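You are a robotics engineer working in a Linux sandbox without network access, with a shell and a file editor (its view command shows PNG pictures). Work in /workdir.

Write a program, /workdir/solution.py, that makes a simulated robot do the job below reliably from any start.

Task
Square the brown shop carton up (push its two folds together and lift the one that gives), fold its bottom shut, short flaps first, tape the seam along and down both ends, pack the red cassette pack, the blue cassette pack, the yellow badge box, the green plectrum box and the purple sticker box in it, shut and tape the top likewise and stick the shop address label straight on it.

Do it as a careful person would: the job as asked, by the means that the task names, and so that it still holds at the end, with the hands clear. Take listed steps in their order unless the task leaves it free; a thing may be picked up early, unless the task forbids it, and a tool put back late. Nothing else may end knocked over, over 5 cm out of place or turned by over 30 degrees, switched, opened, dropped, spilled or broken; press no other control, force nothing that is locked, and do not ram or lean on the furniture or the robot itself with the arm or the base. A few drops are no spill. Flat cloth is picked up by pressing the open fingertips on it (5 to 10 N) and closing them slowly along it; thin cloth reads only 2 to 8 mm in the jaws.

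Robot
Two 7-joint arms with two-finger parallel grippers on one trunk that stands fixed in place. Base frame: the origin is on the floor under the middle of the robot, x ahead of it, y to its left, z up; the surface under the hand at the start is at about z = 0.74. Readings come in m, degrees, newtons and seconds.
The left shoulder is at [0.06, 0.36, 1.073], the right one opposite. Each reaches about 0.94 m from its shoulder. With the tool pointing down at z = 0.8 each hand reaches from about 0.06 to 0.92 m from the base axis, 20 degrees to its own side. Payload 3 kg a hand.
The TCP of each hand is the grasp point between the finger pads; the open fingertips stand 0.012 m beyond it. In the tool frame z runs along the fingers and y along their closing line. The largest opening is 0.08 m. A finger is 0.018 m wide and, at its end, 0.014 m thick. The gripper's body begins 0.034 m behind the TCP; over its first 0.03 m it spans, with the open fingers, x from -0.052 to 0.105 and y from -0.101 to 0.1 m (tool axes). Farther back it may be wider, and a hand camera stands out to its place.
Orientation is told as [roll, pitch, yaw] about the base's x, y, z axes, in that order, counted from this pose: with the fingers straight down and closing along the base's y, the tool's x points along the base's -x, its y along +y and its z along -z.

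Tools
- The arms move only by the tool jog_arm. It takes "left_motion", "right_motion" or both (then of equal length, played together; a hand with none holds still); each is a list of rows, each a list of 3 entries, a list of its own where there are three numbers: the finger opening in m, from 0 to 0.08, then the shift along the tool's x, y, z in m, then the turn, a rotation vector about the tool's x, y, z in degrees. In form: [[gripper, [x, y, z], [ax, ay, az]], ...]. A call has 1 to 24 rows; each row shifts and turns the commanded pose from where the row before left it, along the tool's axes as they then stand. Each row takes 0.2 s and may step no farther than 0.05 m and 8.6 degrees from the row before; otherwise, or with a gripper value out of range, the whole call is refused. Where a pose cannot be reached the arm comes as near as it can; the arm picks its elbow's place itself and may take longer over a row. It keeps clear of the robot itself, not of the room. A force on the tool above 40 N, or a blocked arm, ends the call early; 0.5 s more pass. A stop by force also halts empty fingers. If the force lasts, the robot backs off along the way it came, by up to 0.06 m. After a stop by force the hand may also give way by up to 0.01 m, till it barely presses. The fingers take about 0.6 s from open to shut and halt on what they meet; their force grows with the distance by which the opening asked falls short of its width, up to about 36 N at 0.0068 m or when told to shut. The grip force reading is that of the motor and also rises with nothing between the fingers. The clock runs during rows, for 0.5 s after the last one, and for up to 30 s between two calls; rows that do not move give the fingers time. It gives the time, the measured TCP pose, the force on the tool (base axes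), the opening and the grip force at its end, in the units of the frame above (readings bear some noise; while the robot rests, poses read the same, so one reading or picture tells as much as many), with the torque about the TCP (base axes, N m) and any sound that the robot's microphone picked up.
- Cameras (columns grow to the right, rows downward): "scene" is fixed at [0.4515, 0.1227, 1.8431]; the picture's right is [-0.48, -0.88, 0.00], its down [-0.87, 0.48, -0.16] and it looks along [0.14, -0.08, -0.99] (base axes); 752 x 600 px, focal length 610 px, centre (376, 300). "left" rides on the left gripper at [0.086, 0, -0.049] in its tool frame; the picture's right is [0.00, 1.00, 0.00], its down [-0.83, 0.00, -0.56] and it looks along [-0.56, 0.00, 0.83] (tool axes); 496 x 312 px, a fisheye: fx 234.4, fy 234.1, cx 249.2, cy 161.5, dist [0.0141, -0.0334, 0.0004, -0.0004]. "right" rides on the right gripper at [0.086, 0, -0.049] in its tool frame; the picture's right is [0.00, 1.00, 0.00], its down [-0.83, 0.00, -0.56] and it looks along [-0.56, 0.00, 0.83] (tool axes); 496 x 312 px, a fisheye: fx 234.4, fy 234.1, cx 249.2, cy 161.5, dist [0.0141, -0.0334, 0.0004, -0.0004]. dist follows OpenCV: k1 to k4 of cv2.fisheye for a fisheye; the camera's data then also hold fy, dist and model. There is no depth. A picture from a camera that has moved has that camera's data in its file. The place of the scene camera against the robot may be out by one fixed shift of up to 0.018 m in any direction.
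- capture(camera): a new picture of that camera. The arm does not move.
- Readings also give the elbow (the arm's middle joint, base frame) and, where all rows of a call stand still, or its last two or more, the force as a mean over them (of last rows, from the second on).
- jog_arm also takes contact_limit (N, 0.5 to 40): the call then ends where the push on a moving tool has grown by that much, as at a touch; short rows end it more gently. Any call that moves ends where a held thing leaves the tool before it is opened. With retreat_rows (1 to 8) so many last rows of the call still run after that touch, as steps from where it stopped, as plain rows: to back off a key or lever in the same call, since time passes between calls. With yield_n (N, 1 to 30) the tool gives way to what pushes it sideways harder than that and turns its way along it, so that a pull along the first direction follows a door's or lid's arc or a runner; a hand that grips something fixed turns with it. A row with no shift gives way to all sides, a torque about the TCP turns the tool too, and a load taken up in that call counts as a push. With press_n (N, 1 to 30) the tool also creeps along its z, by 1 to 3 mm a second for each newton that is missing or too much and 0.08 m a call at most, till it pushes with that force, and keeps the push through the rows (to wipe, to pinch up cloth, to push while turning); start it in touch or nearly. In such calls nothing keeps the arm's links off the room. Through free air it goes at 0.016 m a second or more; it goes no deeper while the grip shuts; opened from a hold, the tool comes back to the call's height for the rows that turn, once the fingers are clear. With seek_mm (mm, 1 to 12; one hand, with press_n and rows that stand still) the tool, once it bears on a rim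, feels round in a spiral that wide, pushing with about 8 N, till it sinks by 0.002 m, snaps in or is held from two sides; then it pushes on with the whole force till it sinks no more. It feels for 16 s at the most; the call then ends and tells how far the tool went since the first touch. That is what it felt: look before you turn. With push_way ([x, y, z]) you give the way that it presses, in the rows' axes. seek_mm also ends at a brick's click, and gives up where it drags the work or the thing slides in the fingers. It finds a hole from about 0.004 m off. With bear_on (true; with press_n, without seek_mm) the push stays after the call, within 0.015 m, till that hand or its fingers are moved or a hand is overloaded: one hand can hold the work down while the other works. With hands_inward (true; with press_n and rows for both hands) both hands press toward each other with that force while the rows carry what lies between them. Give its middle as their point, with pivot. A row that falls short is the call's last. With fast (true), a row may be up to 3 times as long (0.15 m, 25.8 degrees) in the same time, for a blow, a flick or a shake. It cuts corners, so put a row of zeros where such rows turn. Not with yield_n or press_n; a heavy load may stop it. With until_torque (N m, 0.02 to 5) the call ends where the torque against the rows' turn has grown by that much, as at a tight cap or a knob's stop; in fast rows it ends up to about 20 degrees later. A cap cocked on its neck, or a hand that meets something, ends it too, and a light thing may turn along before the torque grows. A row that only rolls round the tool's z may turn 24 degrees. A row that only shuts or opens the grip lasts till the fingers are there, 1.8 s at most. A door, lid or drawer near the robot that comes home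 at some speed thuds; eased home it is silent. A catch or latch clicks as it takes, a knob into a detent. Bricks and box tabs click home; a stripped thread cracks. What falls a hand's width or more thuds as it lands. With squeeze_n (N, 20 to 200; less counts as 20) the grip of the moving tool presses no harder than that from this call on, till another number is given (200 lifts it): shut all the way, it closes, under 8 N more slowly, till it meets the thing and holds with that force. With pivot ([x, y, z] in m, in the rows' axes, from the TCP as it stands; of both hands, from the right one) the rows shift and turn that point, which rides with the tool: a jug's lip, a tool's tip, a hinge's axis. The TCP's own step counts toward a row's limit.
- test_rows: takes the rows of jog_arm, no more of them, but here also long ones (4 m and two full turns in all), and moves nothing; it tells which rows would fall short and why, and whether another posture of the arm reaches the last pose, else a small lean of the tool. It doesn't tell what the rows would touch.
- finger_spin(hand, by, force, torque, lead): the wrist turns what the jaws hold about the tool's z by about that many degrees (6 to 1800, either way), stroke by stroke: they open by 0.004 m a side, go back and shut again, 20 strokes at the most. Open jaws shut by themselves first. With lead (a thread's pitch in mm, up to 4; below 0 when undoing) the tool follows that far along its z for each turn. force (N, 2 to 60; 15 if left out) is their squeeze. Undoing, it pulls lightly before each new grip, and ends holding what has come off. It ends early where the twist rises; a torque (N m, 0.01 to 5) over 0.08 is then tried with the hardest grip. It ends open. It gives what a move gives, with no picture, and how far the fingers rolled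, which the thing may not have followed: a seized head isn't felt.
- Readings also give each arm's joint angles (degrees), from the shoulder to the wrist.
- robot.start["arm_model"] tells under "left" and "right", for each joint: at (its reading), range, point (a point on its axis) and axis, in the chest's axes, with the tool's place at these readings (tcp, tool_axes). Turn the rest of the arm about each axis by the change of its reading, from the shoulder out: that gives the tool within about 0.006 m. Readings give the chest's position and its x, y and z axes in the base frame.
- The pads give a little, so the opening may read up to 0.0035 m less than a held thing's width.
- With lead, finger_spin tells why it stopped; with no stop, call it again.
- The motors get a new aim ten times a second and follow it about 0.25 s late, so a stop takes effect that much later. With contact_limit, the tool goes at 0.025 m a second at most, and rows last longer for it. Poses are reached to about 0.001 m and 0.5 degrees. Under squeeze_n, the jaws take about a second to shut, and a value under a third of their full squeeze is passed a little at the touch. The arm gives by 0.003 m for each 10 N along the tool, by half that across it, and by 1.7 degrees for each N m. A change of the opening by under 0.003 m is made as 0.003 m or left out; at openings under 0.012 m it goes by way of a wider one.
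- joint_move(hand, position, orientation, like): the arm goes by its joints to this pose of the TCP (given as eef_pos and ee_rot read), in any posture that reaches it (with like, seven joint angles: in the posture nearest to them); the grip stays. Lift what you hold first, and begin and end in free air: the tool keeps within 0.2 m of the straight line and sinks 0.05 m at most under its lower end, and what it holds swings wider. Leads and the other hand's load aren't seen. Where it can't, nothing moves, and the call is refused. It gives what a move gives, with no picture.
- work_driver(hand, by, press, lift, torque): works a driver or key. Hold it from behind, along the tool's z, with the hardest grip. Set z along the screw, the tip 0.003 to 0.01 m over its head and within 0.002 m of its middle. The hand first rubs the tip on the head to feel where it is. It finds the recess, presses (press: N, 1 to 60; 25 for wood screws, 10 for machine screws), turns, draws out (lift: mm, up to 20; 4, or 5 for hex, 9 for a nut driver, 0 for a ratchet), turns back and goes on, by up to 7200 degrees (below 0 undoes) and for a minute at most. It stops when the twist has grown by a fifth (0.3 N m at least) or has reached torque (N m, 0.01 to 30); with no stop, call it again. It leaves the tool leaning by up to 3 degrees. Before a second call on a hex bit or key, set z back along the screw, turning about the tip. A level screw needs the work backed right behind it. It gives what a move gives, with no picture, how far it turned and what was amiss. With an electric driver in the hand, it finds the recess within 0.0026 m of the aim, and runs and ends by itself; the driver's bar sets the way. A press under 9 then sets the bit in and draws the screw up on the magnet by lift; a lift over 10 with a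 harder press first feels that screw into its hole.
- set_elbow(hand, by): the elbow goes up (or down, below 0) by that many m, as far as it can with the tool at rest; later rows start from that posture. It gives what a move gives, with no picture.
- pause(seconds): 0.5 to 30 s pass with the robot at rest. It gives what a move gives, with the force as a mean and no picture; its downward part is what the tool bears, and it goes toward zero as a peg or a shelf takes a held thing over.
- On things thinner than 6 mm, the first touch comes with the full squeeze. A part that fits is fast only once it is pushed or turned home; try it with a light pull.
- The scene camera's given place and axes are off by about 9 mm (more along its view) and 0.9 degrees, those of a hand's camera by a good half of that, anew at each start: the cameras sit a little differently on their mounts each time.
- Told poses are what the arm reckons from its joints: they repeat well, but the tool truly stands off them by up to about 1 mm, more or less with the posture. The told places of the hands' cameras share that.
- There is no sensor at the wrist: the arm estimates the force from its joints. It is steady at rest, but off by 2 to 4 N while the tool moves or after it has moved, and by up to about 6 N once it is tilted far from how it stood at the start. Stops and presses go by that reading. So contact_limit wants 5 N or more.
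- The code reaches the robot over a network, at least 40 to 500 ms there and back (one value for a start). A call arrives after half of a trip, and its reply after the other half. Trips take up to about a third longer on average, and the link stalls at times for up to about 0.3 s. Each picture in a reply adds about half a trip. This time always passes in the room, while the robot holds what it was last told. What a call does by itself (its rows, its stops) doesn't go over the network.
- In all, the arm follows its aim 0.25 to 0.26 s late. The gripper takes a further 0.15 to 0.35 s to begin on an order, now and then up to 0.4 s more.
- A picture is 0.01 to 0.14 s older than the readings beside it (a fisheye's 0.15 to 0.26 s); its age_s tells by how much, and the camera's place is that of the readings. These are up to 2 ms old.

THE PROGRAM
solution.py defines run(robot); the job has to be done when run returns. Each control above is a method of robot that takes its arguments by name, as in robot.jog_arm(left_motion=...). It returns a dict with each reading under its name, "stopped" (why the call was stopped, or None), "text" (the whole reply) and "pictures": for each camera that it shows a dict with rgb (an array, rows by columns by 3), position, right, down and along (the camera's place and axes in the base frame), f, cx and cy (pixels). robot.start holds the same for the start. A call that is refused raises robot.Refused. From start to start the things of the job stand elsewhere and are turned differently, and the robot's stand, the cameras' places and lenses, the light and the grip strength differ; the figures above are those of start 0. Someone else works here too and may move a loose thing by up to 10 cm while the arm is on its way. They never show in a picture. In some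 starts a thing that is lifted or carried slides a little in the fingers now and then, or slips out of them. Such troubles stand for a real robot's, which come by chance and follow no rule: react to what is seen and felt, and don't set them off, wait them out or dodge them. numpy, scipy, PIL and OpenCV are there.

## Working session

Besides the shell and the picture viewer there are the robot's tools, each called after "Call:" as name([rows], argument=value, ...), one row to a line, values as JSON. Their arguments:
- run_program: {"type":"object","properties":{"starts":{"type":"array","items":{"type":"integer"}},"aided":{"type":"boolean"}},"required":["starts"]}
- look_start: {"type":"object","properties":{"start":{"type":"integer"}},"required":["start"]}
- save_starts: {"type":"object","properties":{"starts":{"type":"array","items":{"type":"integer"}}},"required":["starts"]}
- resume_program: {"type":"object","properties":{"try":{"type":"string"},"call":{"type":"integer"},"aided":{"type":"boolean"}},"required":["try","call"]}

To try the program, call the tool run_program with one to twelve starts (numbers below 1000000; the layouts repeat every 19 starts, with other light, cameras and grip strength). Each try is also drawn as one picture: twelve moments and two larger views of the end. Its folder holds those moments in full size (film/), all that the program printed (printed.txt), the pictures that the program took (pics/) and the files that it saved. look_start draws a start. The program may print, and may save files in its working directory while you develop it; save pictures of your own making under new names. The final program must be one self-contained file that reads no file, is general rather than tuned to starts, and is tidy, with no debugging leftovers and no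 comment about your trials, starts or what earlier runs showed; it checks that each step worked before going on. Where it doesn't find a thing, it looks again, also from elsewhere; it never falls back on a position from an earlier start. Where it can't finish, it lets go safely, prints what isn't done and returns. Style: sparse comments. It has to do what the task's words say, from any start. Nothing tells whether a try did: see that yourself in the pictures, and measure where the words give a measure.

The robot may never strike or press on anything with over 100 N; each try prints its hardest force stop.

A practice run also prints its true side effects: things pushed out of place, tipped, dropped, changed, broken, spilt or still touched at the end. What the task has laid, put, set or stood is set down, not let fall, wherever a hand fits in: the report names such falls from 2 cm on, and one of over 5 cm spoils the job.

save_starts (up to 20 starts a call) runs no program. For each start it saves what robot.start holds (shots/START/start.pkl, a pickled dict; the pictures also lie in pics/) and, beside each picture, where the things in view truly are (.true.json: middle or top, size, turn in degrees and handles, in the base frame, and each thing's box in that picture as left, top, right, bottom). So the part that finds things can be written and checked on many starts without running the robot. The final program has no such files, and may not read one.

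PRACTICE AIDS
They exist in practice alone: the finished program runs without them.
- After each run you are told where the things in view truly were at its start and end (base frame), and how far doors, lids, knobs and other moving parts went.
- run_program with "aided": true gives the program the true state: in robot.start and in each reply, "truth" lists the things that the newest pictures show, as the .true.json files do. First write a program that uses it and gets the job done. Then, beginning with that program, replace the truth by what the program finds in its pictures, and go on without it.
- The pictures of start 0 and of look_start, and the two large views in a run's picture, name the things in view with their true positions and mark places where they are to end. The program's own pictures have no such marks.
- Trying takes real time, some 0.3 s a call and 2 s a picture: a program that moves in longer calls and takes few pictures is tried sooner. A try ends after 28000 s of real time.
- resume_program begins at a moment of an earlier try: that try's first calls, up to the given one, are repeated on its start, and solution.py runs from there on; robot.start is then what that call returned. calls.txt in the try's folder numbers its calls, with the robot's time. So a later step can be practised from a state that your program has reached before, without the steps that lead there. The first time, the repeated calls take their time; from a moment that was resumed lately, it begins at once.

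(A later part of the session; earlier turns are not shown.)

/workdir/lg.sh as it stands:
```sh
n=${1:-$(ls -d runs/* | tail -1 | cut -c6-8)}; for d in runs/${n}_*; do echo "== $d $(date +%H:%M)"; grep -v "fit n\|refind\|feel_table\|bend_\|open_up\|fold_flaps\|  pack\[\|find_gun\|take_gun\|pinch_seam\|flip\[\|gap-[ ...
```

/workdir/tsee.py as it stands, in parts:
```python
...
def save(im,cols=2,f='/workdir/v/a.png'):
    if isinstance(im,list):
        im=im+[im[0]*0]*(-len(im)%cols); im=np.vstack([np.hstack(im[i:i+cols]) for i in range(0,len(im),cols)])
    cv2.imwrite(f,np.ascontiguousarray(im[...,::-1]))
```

```bash
cd /workdir && ./lg.sh
```

```text
== runs/118_start41 22:37

[0] n0 t0
[1] n16 t28 | plan n16 [ 0.44 -0.04 -90. ] slide 0.07 edge 0.316 wall 0.68 | pick[red] n25 left 180 0 0 0.29 w0.0510
[2] n55 t99
[3] n88 t172
[4] n110 t218 | STOP 135 row 4 (left hand): the held thing left the tool; the commanded pose is now the measured one | .135 gap133 y0.49 L 398 49 950 F1,0,9 q-1,0,25,154,105,66,78 R 397 -129 950 F0,-2,5 q-0,-3,10,158,93,73,79 
[5] n166 t338 | bear_on[5.5, 10] n193 0.0010 F[ 0.5 -0.8 7.7] [rip, rip, rip, rip] | bear_on[4.5, 8.5] n205 0.0000 F[0.9 8.2 0.7] [rip, rip, rip, rip, rip, rip, rip] | meet_left_end n205 w22.1 h41 | run_tape n213 [snap] | lay_gun n226 {centre: [0.624, -0.467, 0.769], yaw: 7.0, tilt: 0} | taped n235 True
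[6] n236 t498
[7] n269 t566
[8] n294 t631 | pick[red] n305 left 180 0 0 0.29 w0.0510
[9] n317 t675 | pick[blue] n325 left 180 0 0 0.29 w0.0512
[10] n343 t734 | pick[yellow] n357 left 180 0 0 0.29 w0.0450
[11] n374 t795 | pick[green] n384 left 0 0 0 0.29 w0.0393
[12] n398 t840 | pick[purple] n408 right 180 0 0 0.29 w0.0432 | STOP 419 row 13 (right hand): changed by
[13] n425 t894
[14] n495 t1061 | bear_on[5.5, 10] n522 0.0011 F[-0.9 0.1 8.8] [rip, rip, rip, rip] | bear_on[4.5, 8.5] n537 0.0016 F[-0.9 6.6 0.9] [rip, rip, rip, rip, rip, rip, rip] | meet_left_end n537 w22.1 h41 | run_tape n543 [rip, snap, rip, snap] | lay_gun n556 {centre: [0.624, -0.468, 0.769], yaw: 6.0, tilt: 0} | taped n565 True
[15] n566 t1225 | plan_label n566 0.0 left -1 [-72. -65. 99. 159. 147. 65. -16.] | take_label n580 {centre: [0.56, 0.232, 0.962], yaw: -120.0, tilt: 49, foot_top_z: [0.921, 1.004]} | check_label n612 {centre: [0.475, -0.041, 0.84], yaw: -179.0, tilt: 0, foot_top_z: [0.839, 0.84]}
[16] n613 t1339 |end n617 t1348
== runs/118_start42 22:37

[0] n0 t0
[1] n20 t27 | plan n20 [ 0.485 -0.08 -90. ] slide 0.07 edge 0.312 wall 0.61 | pick[red] n30 left 180 0 0 0.29 w0.0509
[2] n61 t90
[3] n112 t190
[4] n135 t230
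[5] n191 t336 | STOP 203 stopped (right hand): the held thing left the tool; the commanded pose is now the measured one | .203 gap328 y0.49 R 581 -419 999 F-1,-1,0 q6,-5,-13,144,-39,19,-71  | !! n203 Setback(stopped (right hand): the held thing left the tool; the commanded pose is now the measured one) seal:2459>tape:2438>travel:1084>travel:1025>swing:1039 | bear_on[5.5, 10] n251 0.0017 F[0.3 0.1 7.5] [rip, rip, rip, rip] | bear_on[4.5, 8.5] n264 0.0000 F[0. 6.9 1.1] [rip, rip, rip, rip, rip, rip, rip] | meet_left_end n264 w22.1 h41 | run_tape n272 [snap] | lay_gun n286 {centre: [0.635, -0.452, 0.769], yaw: 12.0, tilt: 0} | taped n295 True
[6] n296 t535
[7] n329 t595
[8] n354 t653 | pick[red] n365 left 180 0 0 0.29 w0.0509
[9] n377 t692 | pick[blue] n387 left 0 0 0 0.29 w0.0509
[10] n406 t748 | misplaced n414 yellow [ 0. 12496. 14480.] | pick[yellow] n440 right 270 18 -20 0.29 w0.0718 | pick[yellow] n458 right 180 0 0 0.29 w0.0450
[11] n470 t856 | pick[green] n482 left 180 0 -9 0.29 w0.0391 | STOP 493 row 13 (left hand): changed by
[12] n499 t906 | pick[purple] n510 right 0 0 0 0.29 w0.0432
[13] n524 t949
[14] n596 t1103 | bear_on[5.5, 10] n622 0.0000 F[-0.7 -0.1 6.9] [rip, rip, rip, rip] | bear_on[4.5, 8.5] n635 0.0011 F[-0.9 7.9 0.8] [rip, rip, rip, rip, rip, rip, rip] | meet_left_end n635 w22.1 h41 | run_tape n641 [snap, rip, snap] | lay_gun n655 {centre: [0.635, -0.452, 0.769], yaw: 12.0, tilt: 0} | taped n664 True
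[15] n665 t1244 | plan_label n665 0.08 left -1 [-66. -64. 113. 132. 144. 9. 24.] | plan_label n680 0.0 left -1 [-66. -64. 113. 132. 144. 9. 24.] | take_label n695 {centre: [0.581, 0.117, 0.962], yaw: -90.0, tilt: 49, foot_top_z: [0.921, 1.004]} | check_label n727 {centre: [0.518, -0.171, 0.84], yaw: -180.0, tilt: 0, foot_top_z: [0.839, 0.84]}
[16] n728 t1379 |end n733 t1388
```

```bash
cd /workdir && sed -n '/^19[6-9] \|^20[0-9] \|^21[0-9] \|^22[0-9] /p' runs/118_start42/all.txt | cut -c1-150; grep "^41[89] \|^42[01] " runs/118_start41/all.txt | cut -c1-120;  grep "^49[2-5] " runs/118_start42/all.txt | cut -c1-120; grep "n4[1-5][0-9]" runs/118_start42/log.txt | cut -c1-150; cat > fin.py <<'E'
import sys,glob
from PIL import Image
ds=sorted(glob.glob(f'runs/{sys.argv[1]}_*'))
M=Image.new('RGB',(1280,400*len(ds)))
for k,d in enumerate(ds): M.paste(Image.open(d+'/film.png').convert('RGB').crop((0,600,1280,1000)),(0,400*k))
M.save('v/a.png')
E
python3 fin.py 118
```

```text
196 t343 jog_a R 604,-476,820 r0,-18,12 F-1,-2,0 w45.0 g0 q-17,25,8,134,33,6,-54 gun 635,-452,769 547,-488,769 seal:2459>tape:2436>take_gun:2123
197 t345 jog_a R 604,-476,769 r0,-18,12 F-1,-2,1 w45.0 g0 q-22,33,13,131,34,0,-58 gun 635,-452,769 547,-488,769 seal:2459>tape:2436>take_gun:2124
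198 t348 jog_a R 604,-476,769 r-0,-18,12 F-0,-3,0 w22.0 g27 q-21,33,12,131,34,0,-58 gun 635,-451,769 547,-488,769 seal:2459>tape:2436>take_gun:2126
199 t350 jog_a R 604,-476,783 r-0,-18,12 F0,-3,-4 w22.0 g27 q-19,31,11,132,37,2,-60 gun 635,-451,784 547,-487,783 seal:2459>tape:2436>take_gun:2131
200 t351 jog_a R 604,-476,818 r-0,-18,12 F-1,-3,-4 w22.0 g27 q-16,25,7,134,35,6,-56 gun 635,-451,819 547,-488,818 seal:2459>tape:2436>take_gun:2133
201 t353 joint R 595,-464,902 r-12,-11,46 F-0,-1,-3 w22.0 g26 q-13,11,2,139,7,14,-62 gun 610,-428,895 552,-502,909 seal:2459>tape:2438
202 t354 joint R 587,-444,954 r-20,3,73 F0,-1,-5 w22.0 g27 q-9,2,-1,142,-17,17,-68 gun 584,-408,936 566,-494,973 seal:2459>tape:2438
203 t356 joint R 581,-419,999 r-22,17,94 F-1,-1,0 w0.0 g21 q6,-5,-13,144,-39,19,-71 gun 697,-504,769 747,-585,769 seal:2459>tape:2438
204 t359 jog_a R 581,-419,1059 r-22,17,94 F-0,-2,-0 w0.0 g22 q8,-12,-13,142,-32,28,-78 gun 697,-504,769 747,-585,769 recover:2667>withdraw:1590
205 t361 jog_a R 581,-419,1059 r-22,17,94 F-1,-1,-0 w59.6 g0 q8,-12,-13,142,-32,28,-78 gun 697,-504,769 747,-585,769 cover:2669>put_gun_away:2174>fing
206 t363 joint L 441,238,1102 r-5,-6,-46 F-1,-1,-1 w79.7 g0 q6,-29,7,144,13,64,-39 gun 697,-504,769 747,-585,769 >put_gun_away:2175>search:1188>home:1
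207 t365 joint L 380,320,1120 r0,-0,0 F-1,-1,-0 w79.7 g0 q2,-44,4,150,3,73,4 gun 697,-504,769 747,-585,769 >put_gun_away:2175>search:1188>home:1101
208 t367 jog_a R 581,-419,1059 r-22,17,94 F0,-2,0 w79.6 g0 q8,-12,-13,142,-32,28,-78 gun 697,-504,769 747,-585,769 ut_gun_away:2175>search:1189>finger
209 t369 joint R 543,-374,1067 r-9,6,44 F0,-2,1 w79.6 g0 q8,-12,-6,133,-14,57,-35 gun 697,-504,769 747,-585,769 cover:2669>put_gun_away:2175>search:11
210 t371 joint R 470,-280,1100 r-0,20,-0 F-1,-1,0 w79.6 g0 q9,-11,0,124,3,86,9  cover:2669>put_gun_away:2175>search:1189
212 t373 joint R 379,-420,1120 r0,0,0 F1,-2,1 w79.6 g0 q2,-43,-10,150,-7,74,-4  >put_gun_away:2175>search:1188>home:1101
213 t375 joint L 470,200,1100 r0,20,-0 F-2,0,-2 w79.7 g0 q6,-8,12,121,8,86,16  cover:2669>put_gun_away:2175>search:1189
215 t378 joint L 380,320,1120 r-0,0,-0 F-1,-0,-1 w79.7 g0 q2,-44,4,150,3,73,4  >put_gun_away:2175>search:1188>home:1101
216 t380 joint R 600,-241,1100 r-0,5,-0 F-1,-2,1 w79.6 g0 q11,2,1,110,1,72,12  cover:2669>put_gun_away:2175>search:1189
218 t383 joint R 564,-266,1094 r7,1,31 F1,-2,2 w79.6 g0 q9,-5,-1,120,6,68,-25  aps:1929>see_carton:1759>bring_both:1095
219 t385 joint R 527,-289,1084 r8,-8,61 F1,-2,2 w79.6 g0 q10,-12,-5,130,11,64,-62  aps:1929>see_carton:1759>bring_both:1095
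220 t387 joint R 488,-306,1070 r0,-17,92 F1,-3,1 w79.6 g0 q10,-20,-8,141,16,60,-98  aps:1929>see_carton:1759>bring_both:1095
221 t388 joint L 435,239,1101 r-5,-7,-45 F-2,0,-0 w79.7 g0 q7,-31,7,145,13,63,-38  aps:1929>see_carton:1759>bring_both:1096
222 t390 joint L 474,153,1070 r0,-17,-88 F-0,0,-1 w79.7 g0 q12,-18,9,140,23,53,-80  aps:1929>see_carton:1759>bring_both:1096
223 t392 pause L 474,153,1070 r0,-17,-88 F-0,0,-1 w79.7 g0 q12,-18,9,140,23,53,-80 R 488,-306,1070 r0,-17,92 F1,-1,2 w79.6 g0 q10,-20,-8,141,16,60,-98
226 t394 joint R 638,-418,1035 r-3,-9,101 F0,-1,1 w79.6 g0 q6,8,-14,114,13,59,-116 gun 697,-504,769 747,-585,769 seal:2459>tape:2436>take_gun:2112
227 t396 joint R 736,-557,940 r0,-0,112 F-0,-2,0 w79.6 g0 q-7,36,-11,88,8,58,-133 gun 697,-504,769 747,-585,769 seal:2459>tape:2436>take_gun:2112
228 t397 pause L 474,153,1070 r0,-17,-88 F-1,0,-2 w79.7 g0 q12,-18,9,140,23,53,-80 R 735,-556,939 r0,-0,112 F0,-2,0 w79.6 g0 q-7,35,-11,88,8,58,-133 g
418 t879 jog_a R 410,-42,907 r0,5,-178 F1,-1,-1 w43.2 g17 q25,2,18,145,-8,29,-133  pack:2058
419 t885 jog_a R 411,-42,798 r0,5,-178 F2,-2,2 w43.2 g18 q29,20,10,143,-25,15,-119  pack:2060
420 t887 jog_a R 410,-42,798 r0,5,-178 F1,-2,1 w50.2 g0 q29,20,10,143,-25,15,-119  pack:2063>let_go:1535>fingers:958
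421 t889 jog_a R 407,-42,837 r0,5,-178 F1,-1,-2 w50.2 g0 q25,13,15,145,-20,20,-124  pack:2063>let_go:1538
492 t893 jog_a L 504,-77,922 r-0,0,3 F-2,-1,-1 w39.1 g16 q20,25,26,110,-15,48,57  pack:2058
493 t898 jog_a L 504,-77,811 r-0,0,3 F-1,-1,-1 w39.1 g15 q24,37,21,110,-21,37,60  pack:2060
494 t900 jog_a L 504,-77,811 r-0,0,3 F-1,-1,-0 w46.1 g0 q24,37,21,110,-21,37,60  pack:2063>let_go:1535>fingers:958
495 t902 jog_a L 504,-77,851 r-0,0,3 F-1,0,-1 w46.1 g0 q23,32,22,111,-18,40,59  pack:2063>let_go:1538
  refind['yellow'] n411 yellow:-0,-3,0 [ 0.755 -0.039 74.016]
  misplaced n414 yellow [    0. 12496. 14480.]
  refind['yellow'] n416 yellow:1,-2,-2 [ 0.681 -0.018 71.182]
  refind['yellow'] n428 yellow:-2,-1,-1 [ 0.678 -0.017 72.122]
  refind['yellow'] n434 yellow:5,-4,-1 [ 0.685 -0.02  71.946]
  pick['yellow'] n440 right 270 18 -20 0.29 w0.0718
  refind['yellow'] n448 yellow:-1,-4,-1 [ 0.793 -0.247  0.036]
  refind['yellow'] n452 yellow:0,-2,-0 [ 0.794 -0.245  0.907]
  pick['yellow'] n458 right 180 0 0 0.29 w0.0450
```

View /workdir/v/a.png

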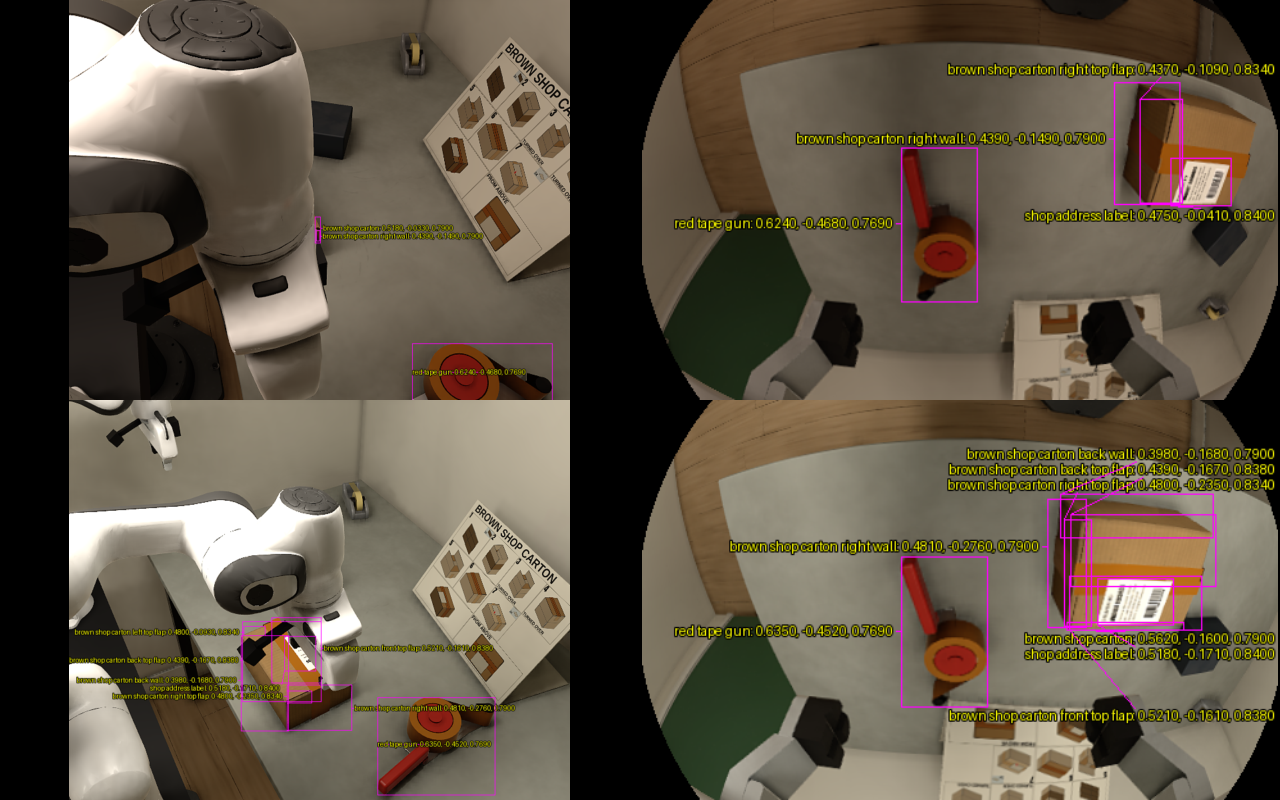

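Call:
run_program(starts=[44,46,47,48], aided=true)

```text
start 44: the program ran to its end; ended at 1410 s after 727 calls; force stops 0; side effects: none; picture: runs/119_start44/film.png
truly, at the start (base frame, m): brown shop carton middle [0.43, -0.03, 0.742], turned -53.0 degrees; red cassette pack middle [0.451, 0.204, 0.775], turned 84.0 degrees; brown shop carton inside top [0.396, -0.055, 0.823], turned -53.0 degrees; blue cassette pack middle [0.338, 0.172, 0.775], turned -72.0 degrees; yellow badge box middle [0.576, 0.309, 0.757], turned -78.0 degrees; green plectrum box middle [0.692, 0.275, 0.753], turned 5.0 degrees; purple sticker box middle [0.649, 0.01, 0.755], turned 157.0 degrees; shop address label middle [0.639, 0.125, 0.815], turned -77.0 degrees; brown shop carton back top flap middle [0.596, -0.106, 0.751], turned to 0.0 degrees (shut 90.0, open 0.0); label feeder middle [0.665, 0.131, 0.777], turned -77.0 degrees; brown shop carton back wall middle [0.525, -0.159, 0.751], turned to 178.0 degrees (shut 90.0, open 0.0); brown shop carton left top flap middle [0.48, 0.045, 0.748], turned to 0.0 degrees (shut 90.0, open 0.0); carton leaflet middle [0.905, -0.237, 0.873], turned -81.0 degrees; brown shop carton front top flap middle [0.501, 0.023, 0.742], turned to 0.0 degrees (shut 90.0, open 0.0); brown shop carton right bottom flap middle [0.475, -0.233, 0.745], turned to -0.0 degrees (shut 90.0, open 0.0); brown shop carton back bottom flap middle [0.453, -0.212, 0.751], turned to 0.0 degrees (shut 90.0, open 0.0)
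truly, at the end (base frame, m): brown shop carton middle [0.551, -0.16, 0.79], turned -91.0 degrees; shop address label middle [0.508, -0.168, 0.84], turned 179.0 degrees; brown shop carton right top flap middle [0.467, -0.233, 0.834], turned to 89.9 degrees (shut 90.0, open 0.0); brown shop carton right wall middle [0.468, -0.273, 0.79], turned to 88.0 degrees (shut 90.0, open 0.0); brown shop carton back top flap middle [0.428, -0.164, 0.838], turned to 90.2 degrees (shut 90.0, open 0.0); brown shop carton front top flap middle [0.51, -0.159, 0.838], turned to 90.2 degrees (shut 90.0, open 0.0); red tape gun middle [0.579, -0.431, 0.769], turned -11.0 degrees; brown shop carton back wall middle [0.387, -0.163, 0.79], turned to 92.0 degrees (shut 90.0, open 0.0); brown shop carton left top flap middle [0.471, -0.09, 0.834], turned to 89.9 degrees (shut 90.0, open 0.0)
truly, parts that move: brown shop carton back top flap turns from 90 (shut) to 0 (open) degrees: 0 at the start, -110.9 to 90.3 on the way, 90.2 at the end; brown shop carton back wall turns from 90 (shut) to 0 (open) degrees: 178 at the start, 45 to 178 on the way, 92 at the end; brown shop carton left top flap turns from 90 (shut) to 0 (open) degrees: 0 at the start, -125.1 to 93.1 on the way, 89.9 at the end; brown shop carton front top flap turns from 90 (shut) to 0 (open) degrees: 0 at the start, -111.8 to 90.3 on the way, 90.2 at the end; brown shop carton right bottom flap turns from 90 (shut) to 0 (open) degrees: -0 at the start, -0 to 93.1 on the way, 89.7 at the end; brown shop carton back bottom flap turns from 90 (shut) to 0 (open) degrees: 0 at the start, 0 to 90.3 on the way, 90 at the end; brown shop carton left wall turns from 90 (shut) to 0 (open) degrees: 2 at the start, 2 to 135 on the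 way, 88 at the end; brown shop carton left bottom flap turns from 90 (shut) to 0 (open) degrees: 0 at the start, 0 to 93.3 on the way, 89.7 at the end

start 46: the program ran to its end; ended at 1223 s after 658 calls; force stops 0; side effects: none; picture: runs/119_start46/film.png
truly, at the start (base frame, m): red cassette pack middle [0.537, 0.163, 0.775], turned 116.0 degrees; brown shop carton inside top [0.639, -0.079, 0.823], turned -115.0 degrees; blue cassette pack middle [0.815, 0.206, 0.775], turned 82.0 degrees; yellow badge box middle [0.622, 0.318, 0.757], turned 122.0 degrees; green plectrum box middle [0.636, 0.094, 0.753], turned 37.0 degrees; purple sticker box middle [0.751, -0.381, 0.755], turned 89.0 degrees; shop address label middle [0.842, 0.069, 0.815], turned -99.0 degrees; brown shop carton back bottom flap middle [0.53, -0.205, 0.751], turned to 0.0 degrees (shut 90.0, open 0.0); brown shop carton right bottom flap middle [0.521, -0.234, 0.745], turned to -0.0 degrees (shut 90.0, open 0.0); brown shop carton back wall middle [0.611, -0.242, 0.751], turned to 178.0 degrees (shut 90.0, open 0.0); brown shop carton right wall middle [0.598, -0.269, 0.745], turned to 2.0 degrees (shut 90.0, open 0.0); brown shop carton front bottom flap middle [0.596, -0.06, 0.742], turned to 0.0 degrees (shut 90.0, open 0.0); brown shop carton back top flap middle [0.692, -0.279, 0.751], turned to 0.0 degrees (shut 90.0, open 0.0); brown shop carton right top flap middle [0.676, -0.305, 0.745], turned to -0.0 degrees (shut 90.0, open 0.0); brown shop carton left bottom flap middle [0.612, -0.034, 0.748], turned to 0.0 degrees (shut 90.0, open 0.0); brown shop carton left wall middle [0.69, -0.069, 0.748], turned to 2.0 degrees (shut 90.0, open 0.0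)
truly, at the end (base frame, m): brown shop carton middle [0.614, -0.185, 0.79], turned -89.0 degrees; shop address label middle [0.571, -0.192, 0.84], turned -179.0 degrees; brown shop carton right top flap middle [0.534, -0.258, 0.834], turned to 89.9 degrees (shut 90.0, open 0.0); brown shop carton back top flap middle [0.491, -0.188, 0.838], turned to 90.2 degrees (shut 90.0, open 0.0); brown shop carton right wall middle [0.535, -0.299, 0.79], turned to 89.8 degrees (shut 90.0, open 0.0); brown shop carton back wall middle [0.451, -0.189, 0.79], turned to 90.2 degrees (shut 90.0, open 0.0); brown shop carton front top flap middle [0.573, -0.186, 0.838], turned to 90.2 degrees (shut 90.0, open 0.0); brown shop carton left top flap middle [0.531, -0.116, 0.834], turned to 89.9 degrees (shut 90.0, open 0.0)
truly, parts that move: brown shop carton back bottom flap turns from 90 (shut) to 0 (open) degrees: 0 at the start, 0 to 90.3 on the way, 90 at the end; brown shop carton right bottom flap turns from 90 (shut) to 0 (open) degrees: -0 at the start, -0 to 92.4 on the way, 89.7 at the end; brown shop carton back wall turns from 90 (shut) to 0 (open) degrees: 178 at the start, 45 to 178 on the way, 90.2 at the end; brown shop carton right wall turns from 90 (shut) to 0 (open) degrees: 2 at the start, 2 to 135 on the way, 89.8 at the end; brown shop carton front bottom flap turns from 90 (shut) to 0 (open) degrees: 0 at the start, 0 to 90.3 on the way, 90 at the end; brown shop carton back top flap turns from 90 (shut) to 0 (open) degrees: 0 at the start, -110.6 to 90.3 on the way, 90.2 at the end; brown shop carton right top flap turns from 90 (shut) to 0 (open) degrees: -0 at the start, -124.6 to 91.4 on the way, 89.9 at the end; brown shop carton left bottom flap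 turns from 90 (shut) to 0 (open) degrees: 0 at the start, 0 to 93.8 on the way, 89.7 at the end

start 47: the program ran to its end; ended at 1242 s after 715 calls; force stops 0; side effects: none; picture: runs/119_start47/film.png
truly, at the start (base frame, m): brown shop carton middle [0.607, -0.193, 0.742], turned -71.0 degrees; red cassette pack middle [0.485, 0.038, 0.775], turned 177.0 degrees; brown shop carton inside top [0.567, -0.207, 0.823], turned -71.0 degrees; blue cassette pack middle [0.508, 0.239, 0.775], turned 126.0 degrees; yellow badge box middle [0.617, 0.172, 0.757], turned 170.0 degrees; green plectrum box middle [0.37, -0.002, 0.753], turned 73.0 degrees; purple sticker box middle [0.769, -0.086, 0.755], turned 1.0 degrees; shop address label middle [0.72, 0.03, 0.815], turned -91.0 degrees; brown shop carton left bottom flap middle [0.517, -0.192, 0.748], turned to 0.0 degrees (shut 90.0, open 0.0); brown shop carton front bottom flap middle [0.523, -0.222, 0.742], turned to 0.0 degrees (shut 90.0, open 0.0); label feeder middle [0.746, 0.03, 0.777], turned -91.0 degrees; brown shop carton back bottom flap middle [0.574, -0.373, 0.751], turned to 0.0 degrees (shut 90.0, open 0.0); brown shop carton left wall middle [0.597, -0.165, 0.748], turned to 2.0 degrees (shut 90.0, open 0.0); brown shop carton right bottom flap middle [0.587, -0.4, 0.745], turned to -0.0 degrees (shut 90.0, open 0.0); brown shop carton back wall middle [0.658, -0.345, 0.751], turned to 178.0 degrees (shut 90.0, open 0.0); brown shop carton left top flap middle [0.678, -0.137, 0.748], turned to 0.0 degrees (shut 90.0, open 0.0)
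truly, at the end (base frame, m): brown shop carton middle [0.566, -0.051, 0.79], turned -87.0 degrees; red cassette pack middle [0.485, -0.139, 0.782], turned -179.0 degrees; blue cassette pack middle [0.478, 0.026, 0.782], turned -175.0 degrees; yellow badge box middle [0.519, -0.055, 0.761], turned -177.0 degrees; green plectrum box middle [0.518, -0.055, 0.791], turned 3.0 degrees; purple sticker box middle [0.62, -0.129, 0.762], turned -9.0 degrees; shop address label middle [0.72, 0.03, 0.815], turned -91.0 degrees; red tape gun middle [0.589, -0.579, 0.769], turned 2.0 degrees; brown shop carton left top flap middle [0.475, 0.09, 0.851], turned to -66.2 degrees (shut 90.0, open 0.0); brown shop carton right top flap middle [0.494, -0.207, 0.851], turned to -66.2 degrees (shut 90.0, open 0.0); brown shop carton left wall middle [0.478, 0.053, 0.79], turned to 87.6 degrees (shut 90.0, open 0.0)
truly, parts that move: brown shop carton left bottom flap turns from 90 (shut) to 0 (open) degrees: 0 at the start, 0 to 92.3 on the way, 89.9 at the end; brown shop carton front bottom flap turns from 90 (shut) to 0 (open) degrees: 0 at the start, -3.5 to 90.3 on the way, 90.1 at the end; brown shop carton back bottom flap turns from 90 (shut) to 0 (open) degrees: 0 at the start, -3.1 to 90.3 on the way, 90.1 at the end; brown shop carton left wall turns from 90 (shut) to 0 (open) degrees: 2 at the start, 2 to 135 on the way, 87.6 at the end; brown shop carton right bottom flap turns from 90 (shut) to 0 (open) degrees: -0 at the start, -0 to 92.6 on the way, 89.9 at the end; brown shop carton back wall turns from 90 (shut) to 0 (open) degrees: 178 at the start, 45 to 178 on the way, 92.4 at the end; brown shop carton left top flap turns from 90 (shut) to 0 (open) degrees: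 0 at the start, -125.4 to 0 on the way, -66.2 at the end; brown shop carton front top flap turns from 90 (shut) to 0 (open) degrees: 0 at the start, -110.8 to 1.2 on the way, -58.4 at the end

start 48: the program ran to its end; ended at 1402 s after 688 calls; force stops 0; side effects: none; picture: runs/119_start48/film.png
truly, at the start (base frame, m): red cassette pack middle [0.441, 0.107, 0.775], turned 178.0 degrees; brown shop carton inside top [0.379, -0.05, 0.823], turned -89.0 degrees; blue cassette pack middle [0.452, 0.195, 0.775], turned 171.0 degrees; yellow badge box middle [0.68, -0.119, 0.757], turned 119.0 degrees; green plectrum box middle [0.67, 0.158, 0.753], turned 60.0 degrees; purple sticker box middle [0.663, -0.307, 0.755], turned -150.0 degrees; shop address label middle [0.691, 0.005, 0.815], turned -92.0 degrees; brown shop carton back top flap middle [0.512, -0.208, 0.751], turned to 0.0 degrees (shut 90.0, open 0.0); label feeder middle [0.717, 0.004, 0.777], turned -92.0 degrees; brown shop carton right top flap middle [0.509, -0.238, 0.745], turned to -0.0 degrees (shut 90.0, open 0.0); brown shop carton back wall middle [0.423, -0.209, 0.751], turned to 178.0 degrees (shut 90.0, open 0.0); brown shop carton right wall middle [0.424, -0.24, 0.745], turned to 2.0 degrees (shut 90.0, open 0.0); brown shop carton left top flap middle [0.505, -0.018, 0.748], turned to 0.0 degrees (shut 90.0, open 0.0); red tape gun middle [0.563, -0.526, 0.769], turned 25.0 degrees; brown shop carton front top flap middle [0.51, -0.048, 0.742], turned to 0.0 degrees (shut 90.0, open 0.0); brown shop carton left wall middle [0.42, -0.019, 0.748], turned to 2.0 degrees (shut 90.0, open 0.0)
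truly, at the end (base frame, m): brown shop carton middle [0.536, -0.24, 0.79], turned -90.0 degrees; shop address label middle [0.494, -0.251, 0.84], turned 180.0 degrees; brown shop carton right top flap middle [0.452, -0.313, 0.834], turned to 89.9 degrees (shut 90.0, open 0.0); brown shop carton back top flap middle [0.413, -0.245, 0.838], turned to 90.2 degrees (shut 90.0, open 0.0); brown shop carton right wall middle [0.454, -0.354, 0.79], turned to 88.0 degrees (shut 90.0, open 0.0); brown shop carton front top flap middle [0.495, -0.24, 0.838], turned to 90.2 degrees (shut 90.0, open 0.0); brown shop carton back wall middle [0.372, -0.245, 0.79], turned to 92.0 degrees (shut 90.0, open 0.0); brown shop carton left top flap middle [0.455, -0.171, 0.834], turned to 89.9 degrees (shut 90.0, open 0.0); red tape gun middle [0.564, -0.525, 0.769], turned 25.0 degrees; brown shop carton left wall middle [0.454, -0.13, 0.79], turned to 88.0 degrees (shut 90.0, open 0.0)
truly, parts that move: brown shop carton back top flap turns from 90 (shut) to 0 (open) degrees: 0 at the start, -111.6 to 90.3 on the way, 90.2 at the end; brown shop carton right top flap turns from 90 (shut) to 0 (open) degrees: -0 at the start, -125.2 to 93.2 on the way, 89.9 at the end; brown shop carton back wall turns from 90 (shut) to 0 (open) degrees: 178 at the start, 45 to 178 on the way, 92 at the end; brown shop carton right wall turns from 90 (shut) to 0 (open) degrees: 2 at the start, 2 to 135 on the way, 88 at the end; brown shop carton left top flap turns from 90 (shut) to 0 (open) degrees: 0 at the start, -125 to 93.3 on the way, 89.9 at the end; brown shop carton front top flap turns from 90 (shut) to 0 (open) degrees: 0 at the start, -111.1 to 90.3 on the way, 90.2 at the end; brown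 shop carton left wall turns from 90 (shut) to 0 (open) degrees: 2 at the start, 2 to 135 on the way, 88 at the end; brown shop carton back bottom flap turns from 90 (shut) to 0 (open) degrees: 0 at the start, -1.6 to 90.3 on the way, 90 at the end
```

```bash
cd /workdir && ./lg.sh | sed -E 's/\| bear_on[^|]*//g; s/\| take_label[^|]*//; s/\[(rip, )+/[/g'
```

```text
== runs/119_start44 23:06

[0] n0 t0
[1] n10 t14 | plan n10 [ 0.47 -0.08 -90. ] slide 0.143 edge 0.268 wall 0.66 | pick[red] n24 left 180 0 0 0.29 w0.0512 | STOP 38 row 4 (left hand): changed by | pick[blue] n50 left 0 0 0 0.29 w0.0510 | pick[purple] n69 left 90 0 -9 0.29 w0.0588
[2] n100 t162
[3] n152 t266
[4] n175 t308
[5] n231 t416 | meet_left_end n270 w22.1 h41 | run_tape n278 [snap] | lay_gun n291 {centre: [0.579, -0.43, 0.769], yaw: -10.0, tilt: 0} | taped n300 True
[6] n301 t564
[7] n334 t625
[8] n359 t685 | pick[red] n370 left 180 0 0 0.29 w0.0510
[9] n382 t726 | pick[blue] n391 left 180 0 0 0.29 w0.0510
[10] n410 t782 | pick[yellow] n421 left 0 0 0 0.29 w0.0449
[11] n435 t826 | pick[green] n445 left 90 0 0 0.29 w0.0548 | pick[green] n461 left 180 0 0 0.29 w0.0389
[12] n473 t888 | pick[purple] n499 right 0 0 0 0.29 w0.0430
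[13] n516 t960
[14] n588 t1113 | meet_left_end n625 w22.3 h41 | run_tape n633 [snap] | lay_gun n646 {centre: [0.579, -0.431, 0.769], yaw: -11.0, tilt: 0} | taped n656 True
[15] n657 t1261 | plan_label n657 0.08 left -1 [-58. -78. 113. 136. 98. 14. 91.] | plan_label n672 0.0 left -1 [-58. -78. 113. 136. 98. 14. 91.] | check_label n721 {centre: [0.508, -0.168, 0.84], yaw: 179.0, tilt: 0, foot_top_z: [0.84, 0.84]}
[16] n722 t1401 |end n727 t1410
== runs/119_start46 23:06

[0] n0 t0
[1] n10 t12 | plan n10 [ 0.53 -0.06 -90. ] slide 0.143 edge 0.424 wall 0.55 | pick[red] n22 left 0 0 0 0.29 w0.0510 | pick[green] n39 left 180 0 0 0.29 w0.0392
[2] n70 t103
[3] n121 t200
[4] n144 t240
[5] n201 t346 | meet_left_end n237 w22.0 h41 | run_tape n245 [snap] | lay_gun n259 {centre: [0.648, -0.528, 0.769], yaw: 11.0, tilt: 0} | taped n267 True
[6] n268 t477
[7] n301 t535
[8] n326 t592 | pick[red] n339 left 180 0 0 0.29 w0.0510
[9] n351 t632 | pick[blue] n359 left 180 0 0 0.29 w0.0510
[10] n377 t681 | pick[yellow] n389 left 180 0 0 0.29 w0.0452
[11] n402 t721 | pick[green] n410 left 180 0 0 0.29 w0.0390
[12] n422 t753 | pick[purple] n433 right 0 0 0 0.29 w0.0432
[13] n450 t800
[14] n522 t945 | meet_left_end n560 w22.1 h41 | run_tape n566 [snap, rip, snap] | lay_gun n580 {centre: [0.648, -0.529, 0.769], yaw: 10.0, tilt: 0} | taped n588 True
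[15] n589 t1077 | plan_label n589 0.12 left -1 [-93. -78. 112. 103. 128. 22. 34.] | plan_label n605 0.0 left -1 [-93. -78. 112. 103. 128. 22. 34.] | check_label n652 {centre: [0.571, -0.192, 0.84], yaw: -179.0, tilt: 0, foot_top_z: [0.839, 0.84]}
[16] n653 t1214 |end n658 t1223
== runs/119_start47 23:06

[0] n0 t0
[1] n10 t14 | plan n10 [ 0.485 -0.06 -90. ] slide 0.07 edge 0.324 wall 0.56 | pick[red] n22 left 0 0 0 0.29 w0.0510 | pick[blue] n40 left 0 0 0 0.29 w0.0510 | pick[green] n57 left 180 0 9 0.29 w0.0391
[2] n90 t147
[3] n141 t249
[4] n164 t291
[5] n221 t397 | meet_left_end n258 w21.9 h41 | run_tape n266 [snap] | lay_gun n280 {centre: [0.589, -0.579, 0.769], yaw: 2.0, tilt: 0} | taped n288 True
[6] n289 t537
[7] n322 t597
[8] n347 t656 | pick[red] n358 left 180 0 0 0.29 w0.0510
[9] n370 t696 | pick[blue] n379 left 180 0 0 0.29 w0.0510
[10] n397 t749 | pick[yellow] n406 left 0 0 0 0.29 w0.0451
[11] n420 t787 | pick[green] n429 left 180 0 0 0.29 w0.0389
[12] n443 t827 | pick[purple] n455 right 90 0 0 0.29 w0.0588 | pick[purple] n471 right 180 0 0 0.29 w0.0432 | STOP 472 stopped (right hand): the held thing left the tool; the commanded pose is now the measured one | .472 gap331 y0.49 R 710 -158 919 F0,0,-1 q12,32,6,96,-3,51,-17  | !! n472 Setback(stopped (right hand): the held thing left the tool; the commanded pose is now the measured one) <lambda>:2653>g:2768>pack:2053>carry:1529>travel:1084>travel:1025>swing:1039 | !! n596 Setback(the fingers do not get around the purple sticker box) <lambda>:2653>g:2768>pack:2044>g:2768>pick:1511 | !! n715 Setback(the fingers do not get around the purple sticker box) <lambda>:2653>g:2768>pack:2044>g:2768>pick:1511
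== runs/119_start48 23:06

[0] n0 t0
[1] n10 t14 | plan n10 [ 0.455 -0.08 -90. ] slide 0.143 edge 0.324 wall 0.61 | pick[red] n22 left 0 -9 0 0.29 w0.0521 | pick[blue] n41 left 0 0 0 0.29 w0.0512
[2] n70 t116
[3] n121 t222
[4] n144 t267 | STOP 168 row 4 (left hand): the held thing left the tool; the commanded pose is now the measured one | .168 gap134 y0.49 L 413 10 951 F1,1,4 q0,5,28,148,108,62,79 R 413 -169 950 F-2,-2,6 q17,-1,-15,156,85,76,80 
[5] n200 t382 | meet_left_end n238 w22.0 h41 | run_tape n246 [snap] | lay_gun n260 {centre: [0.563, -0.526, 0.769], yaw: 26.0, tilt: 0} | taped n268 True
[6] n269 t532
[7] n302 t596
[8] n327 t656 | pick[red] n340 left 180 0 0 0.29 w0.0510
[9] n352 t702 | pick[blue] n360 left 180 0 0 0.29 w0.0510
[10] n378 t758 | pick[yellow] n391 right 270 9 9 0.29 w0.0703 | pick[yellow] n419 right 0 0 0 0.29 w0.0449
[11] n435 t858 | pick[green] n446 left 180 0 0 0.29 w0.0391
[12] n457 t899 | pick[purple] n468 right 180 0 0 0.29 w0.0430 | STOP 476 row 13 (right hand): changed by
[13] n482 t943
[14] n551 t1101 | meet_left_end n588 w22.0 h41 | run_tape n594 [snap, rip, snap] | lay_gun n609 {centre: [0.564, -0.525, 0.769], yaw: 25.0, tilt: 0} | taped n617 True
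[15] n618 t1246 | plan_label n618 0.16 left -1 [ 88. 46. -39. 126. 58. -22. 92.] | plan_label n634 0.0 left -1 [ 88. 46. -39. 126. 58. -22. 92.] | check_label n682 {centre: [0.494, -0.251, 0.84], yaw: 180.0, tilt: 0, foot_top_z: [0.839, 0.84]}
[16] n683 t1392 |end n688 t1402
```

```bash
cd /workdir && grep "^47[0-9] \|^48[0-3] " runs/119_start47/all.txt | cut -c1-140; grep "refind" runs/119_start47/log.txt | tail -14 | cut -c1-120; python3 - <<'E'
from PIL import Image
Image.open('runs/119_start47/film.png').crop((0,600,1280,1000)).save('v/a.png')
E
cat src/b_things.py
```

```text
470 t870 jog_a R 771,-152,783 r0,0,0 F-1,-0,-3 w43.2 g18 q14,57,4,74,-4,49,18  pack:2044>pick:1517
471 t872 jog_a R 772,-151,848 r-0,0,0 F1,-0,-2 w43.2 g18 q14,50,4,76,-4,54,18  pack:2044>pick:1519
472 t874 joint R 710,-158,919 r1,-1,36 F0,0,-1 w33.3 g0 q12,32,6,96,-3,51,-17  pack:2053>carry:1529
473 t876 jog_a R 710,-158,919 r1,-1,36 F1,0,-1 w45.2 g0 q12,32,6,96,-3,51,-17  recover:2664>drop_task:1602>fingers:958
474 t878 jog_a R 711,-158,943 r1,-1,36 F0,-1,-1 w45.2 g0 q11,30,7,96,-2,54,-18  ecover:2664>drop_task:1605>withdraw:1589
475 t880 jog_a R 710,-158,1004 r1,-1,36 F1,0,-2 w45.2 g0 q11,26,7,93,-2,60,-18  ecover:2664>drop_task:1605>withdraw:1590
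476 t883 jog_a R 710,-158,1004 r1,-1,36 F1,0,-2 w80.1 g0 q11,26,7,93,-2,60,-18  recover:2664>drop_task:1606>fingers:958
478 t885 joint R 614,-229,1015 r4,-6,65 F1,-1,-1 w80.1 g0 q8,7,3,119,9,55,-59  aps:1929>see_carton:1759>bring_both:1095
479 t887 joint R 498,-287,1000 r-0,-17,93 F1,-0,-1 w80.1 g0 q11,-12,-6,144,21,49,-102  aps:1929>see_carton:1759>bring_both:1095
480 t889 joint L 438,242,1068 r-6,-7,-45 F1,-0,0 w80.1 g0 q8,-28,6,148,14,58,-40  aps:1929>see_carton:1759>bring_both:1096
481 t890 joint L 474,173,1000 r-0,-17,-87 F-3,-2,1 w80.1 g0 q12,-13,8,146,26,43,-84  aps:1929>see_carton:1759>bring_both:1096
482 t892 pause L 474,173,1000 r-0,-17,-87 F-2,-2,2 w80.1 g0 q12,-13,8,146,26,43,-85 R 498,-287,1000 r0,-17,93 F1,-0,-1 w80.1 g0 q11,-12,-6,1
  refind['purple'] n449 purple:0,1,-1 [ 0.769 -0.085  0.406]
  refind['purple'] n462 purple:1,1,-0 [ 0.791 -0.15  -0.019]
  refind['purple'] n465 purple:-1,0,0 [ 0.789 -0.151  0.224]
  refind['purple'] n477 purple:2,1,0 [  0.622  -0.128 171.409]
  refind['purple'] n508 purple:3,4,-4 [  0.623  -0.125 166.833]
  refind['purple'] n530 purple:2,4,-3 [  0.622  -0.125 167.93 ]
  refind['purple'] n552 purple:0,3,2 [  0.62   -0.126 173.24 ]
  refind['purple'] n574 purple:0,2,-2 [  0.62   -0.127 169.193]
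  refind['purple'] n596 purple:3,7,-3 [  0.623  -0.122 167.661]
  refind['purple'] n627 purple:4,10,-5 [  0.624  -0.119 -13.993]
  refind['purple'] n649 purple:1,1,-3 [  0.621  -0.128 167.793]
  refind['purple'] n671 purple:-0,-2,-1 [  0.62   -0.131 170.083]
  refind['purple'] n693 purple:-1,-0,3 [  0.619  -0.129 174.264]
  refind['purple'] n715 purple:2,3,-3 [  0.622  -0.126 167.503]
from a_geo import *
# ---------------------------------------------------------------- the things of the job

ITEMS = {
    "red": ("red cassette pack", (0.109, 0.051, 0.070)),
    "blue": ("blue cassette pack", (0.109, 0.051, 0.070)),
    "yellow": ("yellow badge box", (0.070, 0.046, 0.034)),
    "green": ("green plectrum box", (0.056, 0.040, 0.026)),
    "purple": ("purple sticker box", (0.060, 0.044, 0.030)),
}
CARD = 0.003
FLAP = 0.081
UPRIGHT, LYING, UPTURNED = 0, 1, 2
# The tape gun lies on its plate: x runs from the handle to the roller, the origin is under the roll.
GUN_HANDLE = block((-0.1895, -0.058), (-0.037, -0.015), (0.012, 0.046))
GUN_RED = np.concatenate([GUN_HANDLE, disc(0, 0, 0.0355, (0.0527, 0.0547))])
GUN_BODY = np.concatenate([block((-0.19, -0.056), (-0.039, -0.013), (0, 0.047)),
                           block((-0.056, 0.056), (-0.056, 0.056), (0, 0.058)),
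                           block((0.044, 0.118), (-0.072, -0.024), (0, 0.058))])
# How else it can come to rest: its roll about the handle, the rise of its nose, the height of the handle's middle.
GUN_FALLS = ((180, 5, 0.022), (-90, 21.3, 0.034), (90, 6.7, 0.019))
GUN_GRIP = vec(-0.07, -0.026, 0.029)
GUN_ROLLER = vec(0.1055, -0.0595, 0.026)
# The label sticks out of its feeder toward -x.
LABEL = block((-0.057, 0.057), (-0.038, 0.038), (0.0747, 0.0753))
FEEDER = block((-0.033, 0.085), (-0.06, 0.06), (0, 0.075))


@dataclass
class Thing:
    """A rigid thing on the table; its pose is x, y and yaw."""
    shape: np.ndarray
    pose: np.ndarray

    @property
    def foot(self):
        return at_height(self.pose, TABLE)

    @property
    def size(self):
        return 2 * np.diag(self.shape[0, 1:])

    def boxes(self, pose=None):
        pose = self.pose if pose is None else pose
        return placed(self.shape, at_height(pose, TABLE), turn(Z, pose[2]))


@dataclass
class Gun(Thing):
    """The tape gun; once it has fallen, its pose is that of the handle's middle."""
    fall: tuple = None

    def part(self, boxes):
        """Takes boxes from the gun's own axes to where they are."""
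        return placed(fallen(boxes, self.fall), self.foot, turn(Z, self.pose[2]))

    @property
    def body(self):
        return self.part(GUN_BODY)


def fallen(boxes, fall):
    if not fall:
        return boxes
    R = turn(Y, -fall[1]) @ turn(X, fall[0])
    return placed(boxes, fall[2] * Z - R @ GUN_HANDLE[0, 0], R)


def gun_marks():
    """Spots on the gun by colour, each as its place and its outward direction."""
    def ring(radius, z, angles, out=None):
        return [(radius * heading(a) + z * Z, heading(a) if out is None else out) for a in angles]

    tape = ring(0.047, 0.053, range(0, 360, 30), Z) + ring(0.047, 0.003, range(60, 121, 15), -Z)
    tape += ring(0.055, 0.03, range(-135, 150, 15))
    tape += [(GUN_ROLLER + 0.012 * out + z * Z, out) for out in (X, -Y) for z in (-0.015, 0, 0.015)]
    plate = [(vec(x, y, 0), -Z) for x in (-0.05, -0.025, 0, 0.025) for y in (-0.02, 0)]
    marks = {"gun": ring(0.022, 0.055, range(0, 360, 30), Z), "tape": tape, "card": tape, "table": plate}
    return {colour: np.array(spots) for colour, spots in marks.items()}


def brick(size):
    return block((-size[0] / 2, size[0] / 2), (-size[1] / 2, size[1] / 2), (0, size[2]))


@dataclass
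class Carton:
    """Its pose is x, y, yaw, the angle of its corners, and how far each flap is folded in.

    Flaps count left, right, back, front, first at the bottom and then at the top; `roll` counts
    quarter turns away from upright.
    """
    pose: np.ndarray
    roll: int = LYING
    sealed: bool = False

    @property
    def u(self):
        return heading(self.pose[2])

    @property
    def v(self):
        return heading(self.pose[2] + 90)

    @property
    def centre(self):
        return self.middle(self.pose)

    @property
    def flaps(self):
        """The angles of the flaps at the end that is up; writing to them changes the carton."""
        return self.pose[4:8] if self.roll == UPTURNED else self.pose[8:12]

    def moved(self, x, y, yaw):
        return replace(self, pose=np.r_[x, y, yaw, self.pose[3:]])

    def shifted(self, by):
        return self.moved(*(self.pose[:2] + by[:2]), self.pose[2])

    def opened(self, angle, slide=0.0):
        """The lying carton with its corners at another angle; the wall on the table slides to the right."""
        shift = (slide + 0.08 * (cos(angle) - cos(self.pose[3]))) * self.u[:2]
        return replace(self, pose=np.r_[self.pose[:2] + shift, self.pose[2], angle, self.pose[4:]])

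    def middle(self, pose):
        standing = 0.05 if self.sealed and self.roll == UPRIGHT else 0.128
        return at_height(pose, TABLE + (CARD + 0.08 * sin(pose[3]) if self.roll % 2 else standing))

    def boxes(self, pose=None):
        pose = self.pose if pose is None else pose
        side = vec(cos(pose[3]), -sin(pose[3]), 0)
        ends = vec(-sin(pose[3]), -cos(pose[3]), 0)
        middles = np.array([-0.11 * X, 0.11 * X, 0.08 * side, -0.08 * side])
        along = np.array([0.08 * side, 0.08 * side, 0.11 * X, 0.11 * X])
        out = np.array([ends, -ends, -Y, Y])
        hinge = vec(0.044, 0.044, 0.048, 0.048)[:, None] * Z
        narrow = vec(0.962, 0.962, 0.973, 0.973)[:, None]
        half = CARD / 2
        parts = [np.stack([middles + half * out, along, hinge, half * out], 1)]
        for end, angles in ((-1, pose[4:8, None]), (1, pose[8:12, None])):
            rise = end * cos(angles) * Z - sin(angles) * out
            face = end * sin(angles) * Z + cos(angles) * out
            centres = middles + end * hinge + FLAP / 2 * rise + half * face
            parts.append(np.stack([centres, narrow * along, FLAP / 2 * rise, half * face], 1))
        axes = turn(Z, pose[2]) @ turn(X, -90 * self.roll)
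        return placed(np.concatenate(parts), self.middle(pose), axes)


def flat_carton(x, y, yaw):
    return Carton(np.r_[x, y, yaw, 2.0, np.zeros(8)])


def open_carton(place):
    """Upright on its taped bottom, with the top flaps spread."""
    return Carton(np.r_[place, 90, [90] * 4, -66, -66, -57, -57], UPRIGHT, True)
```

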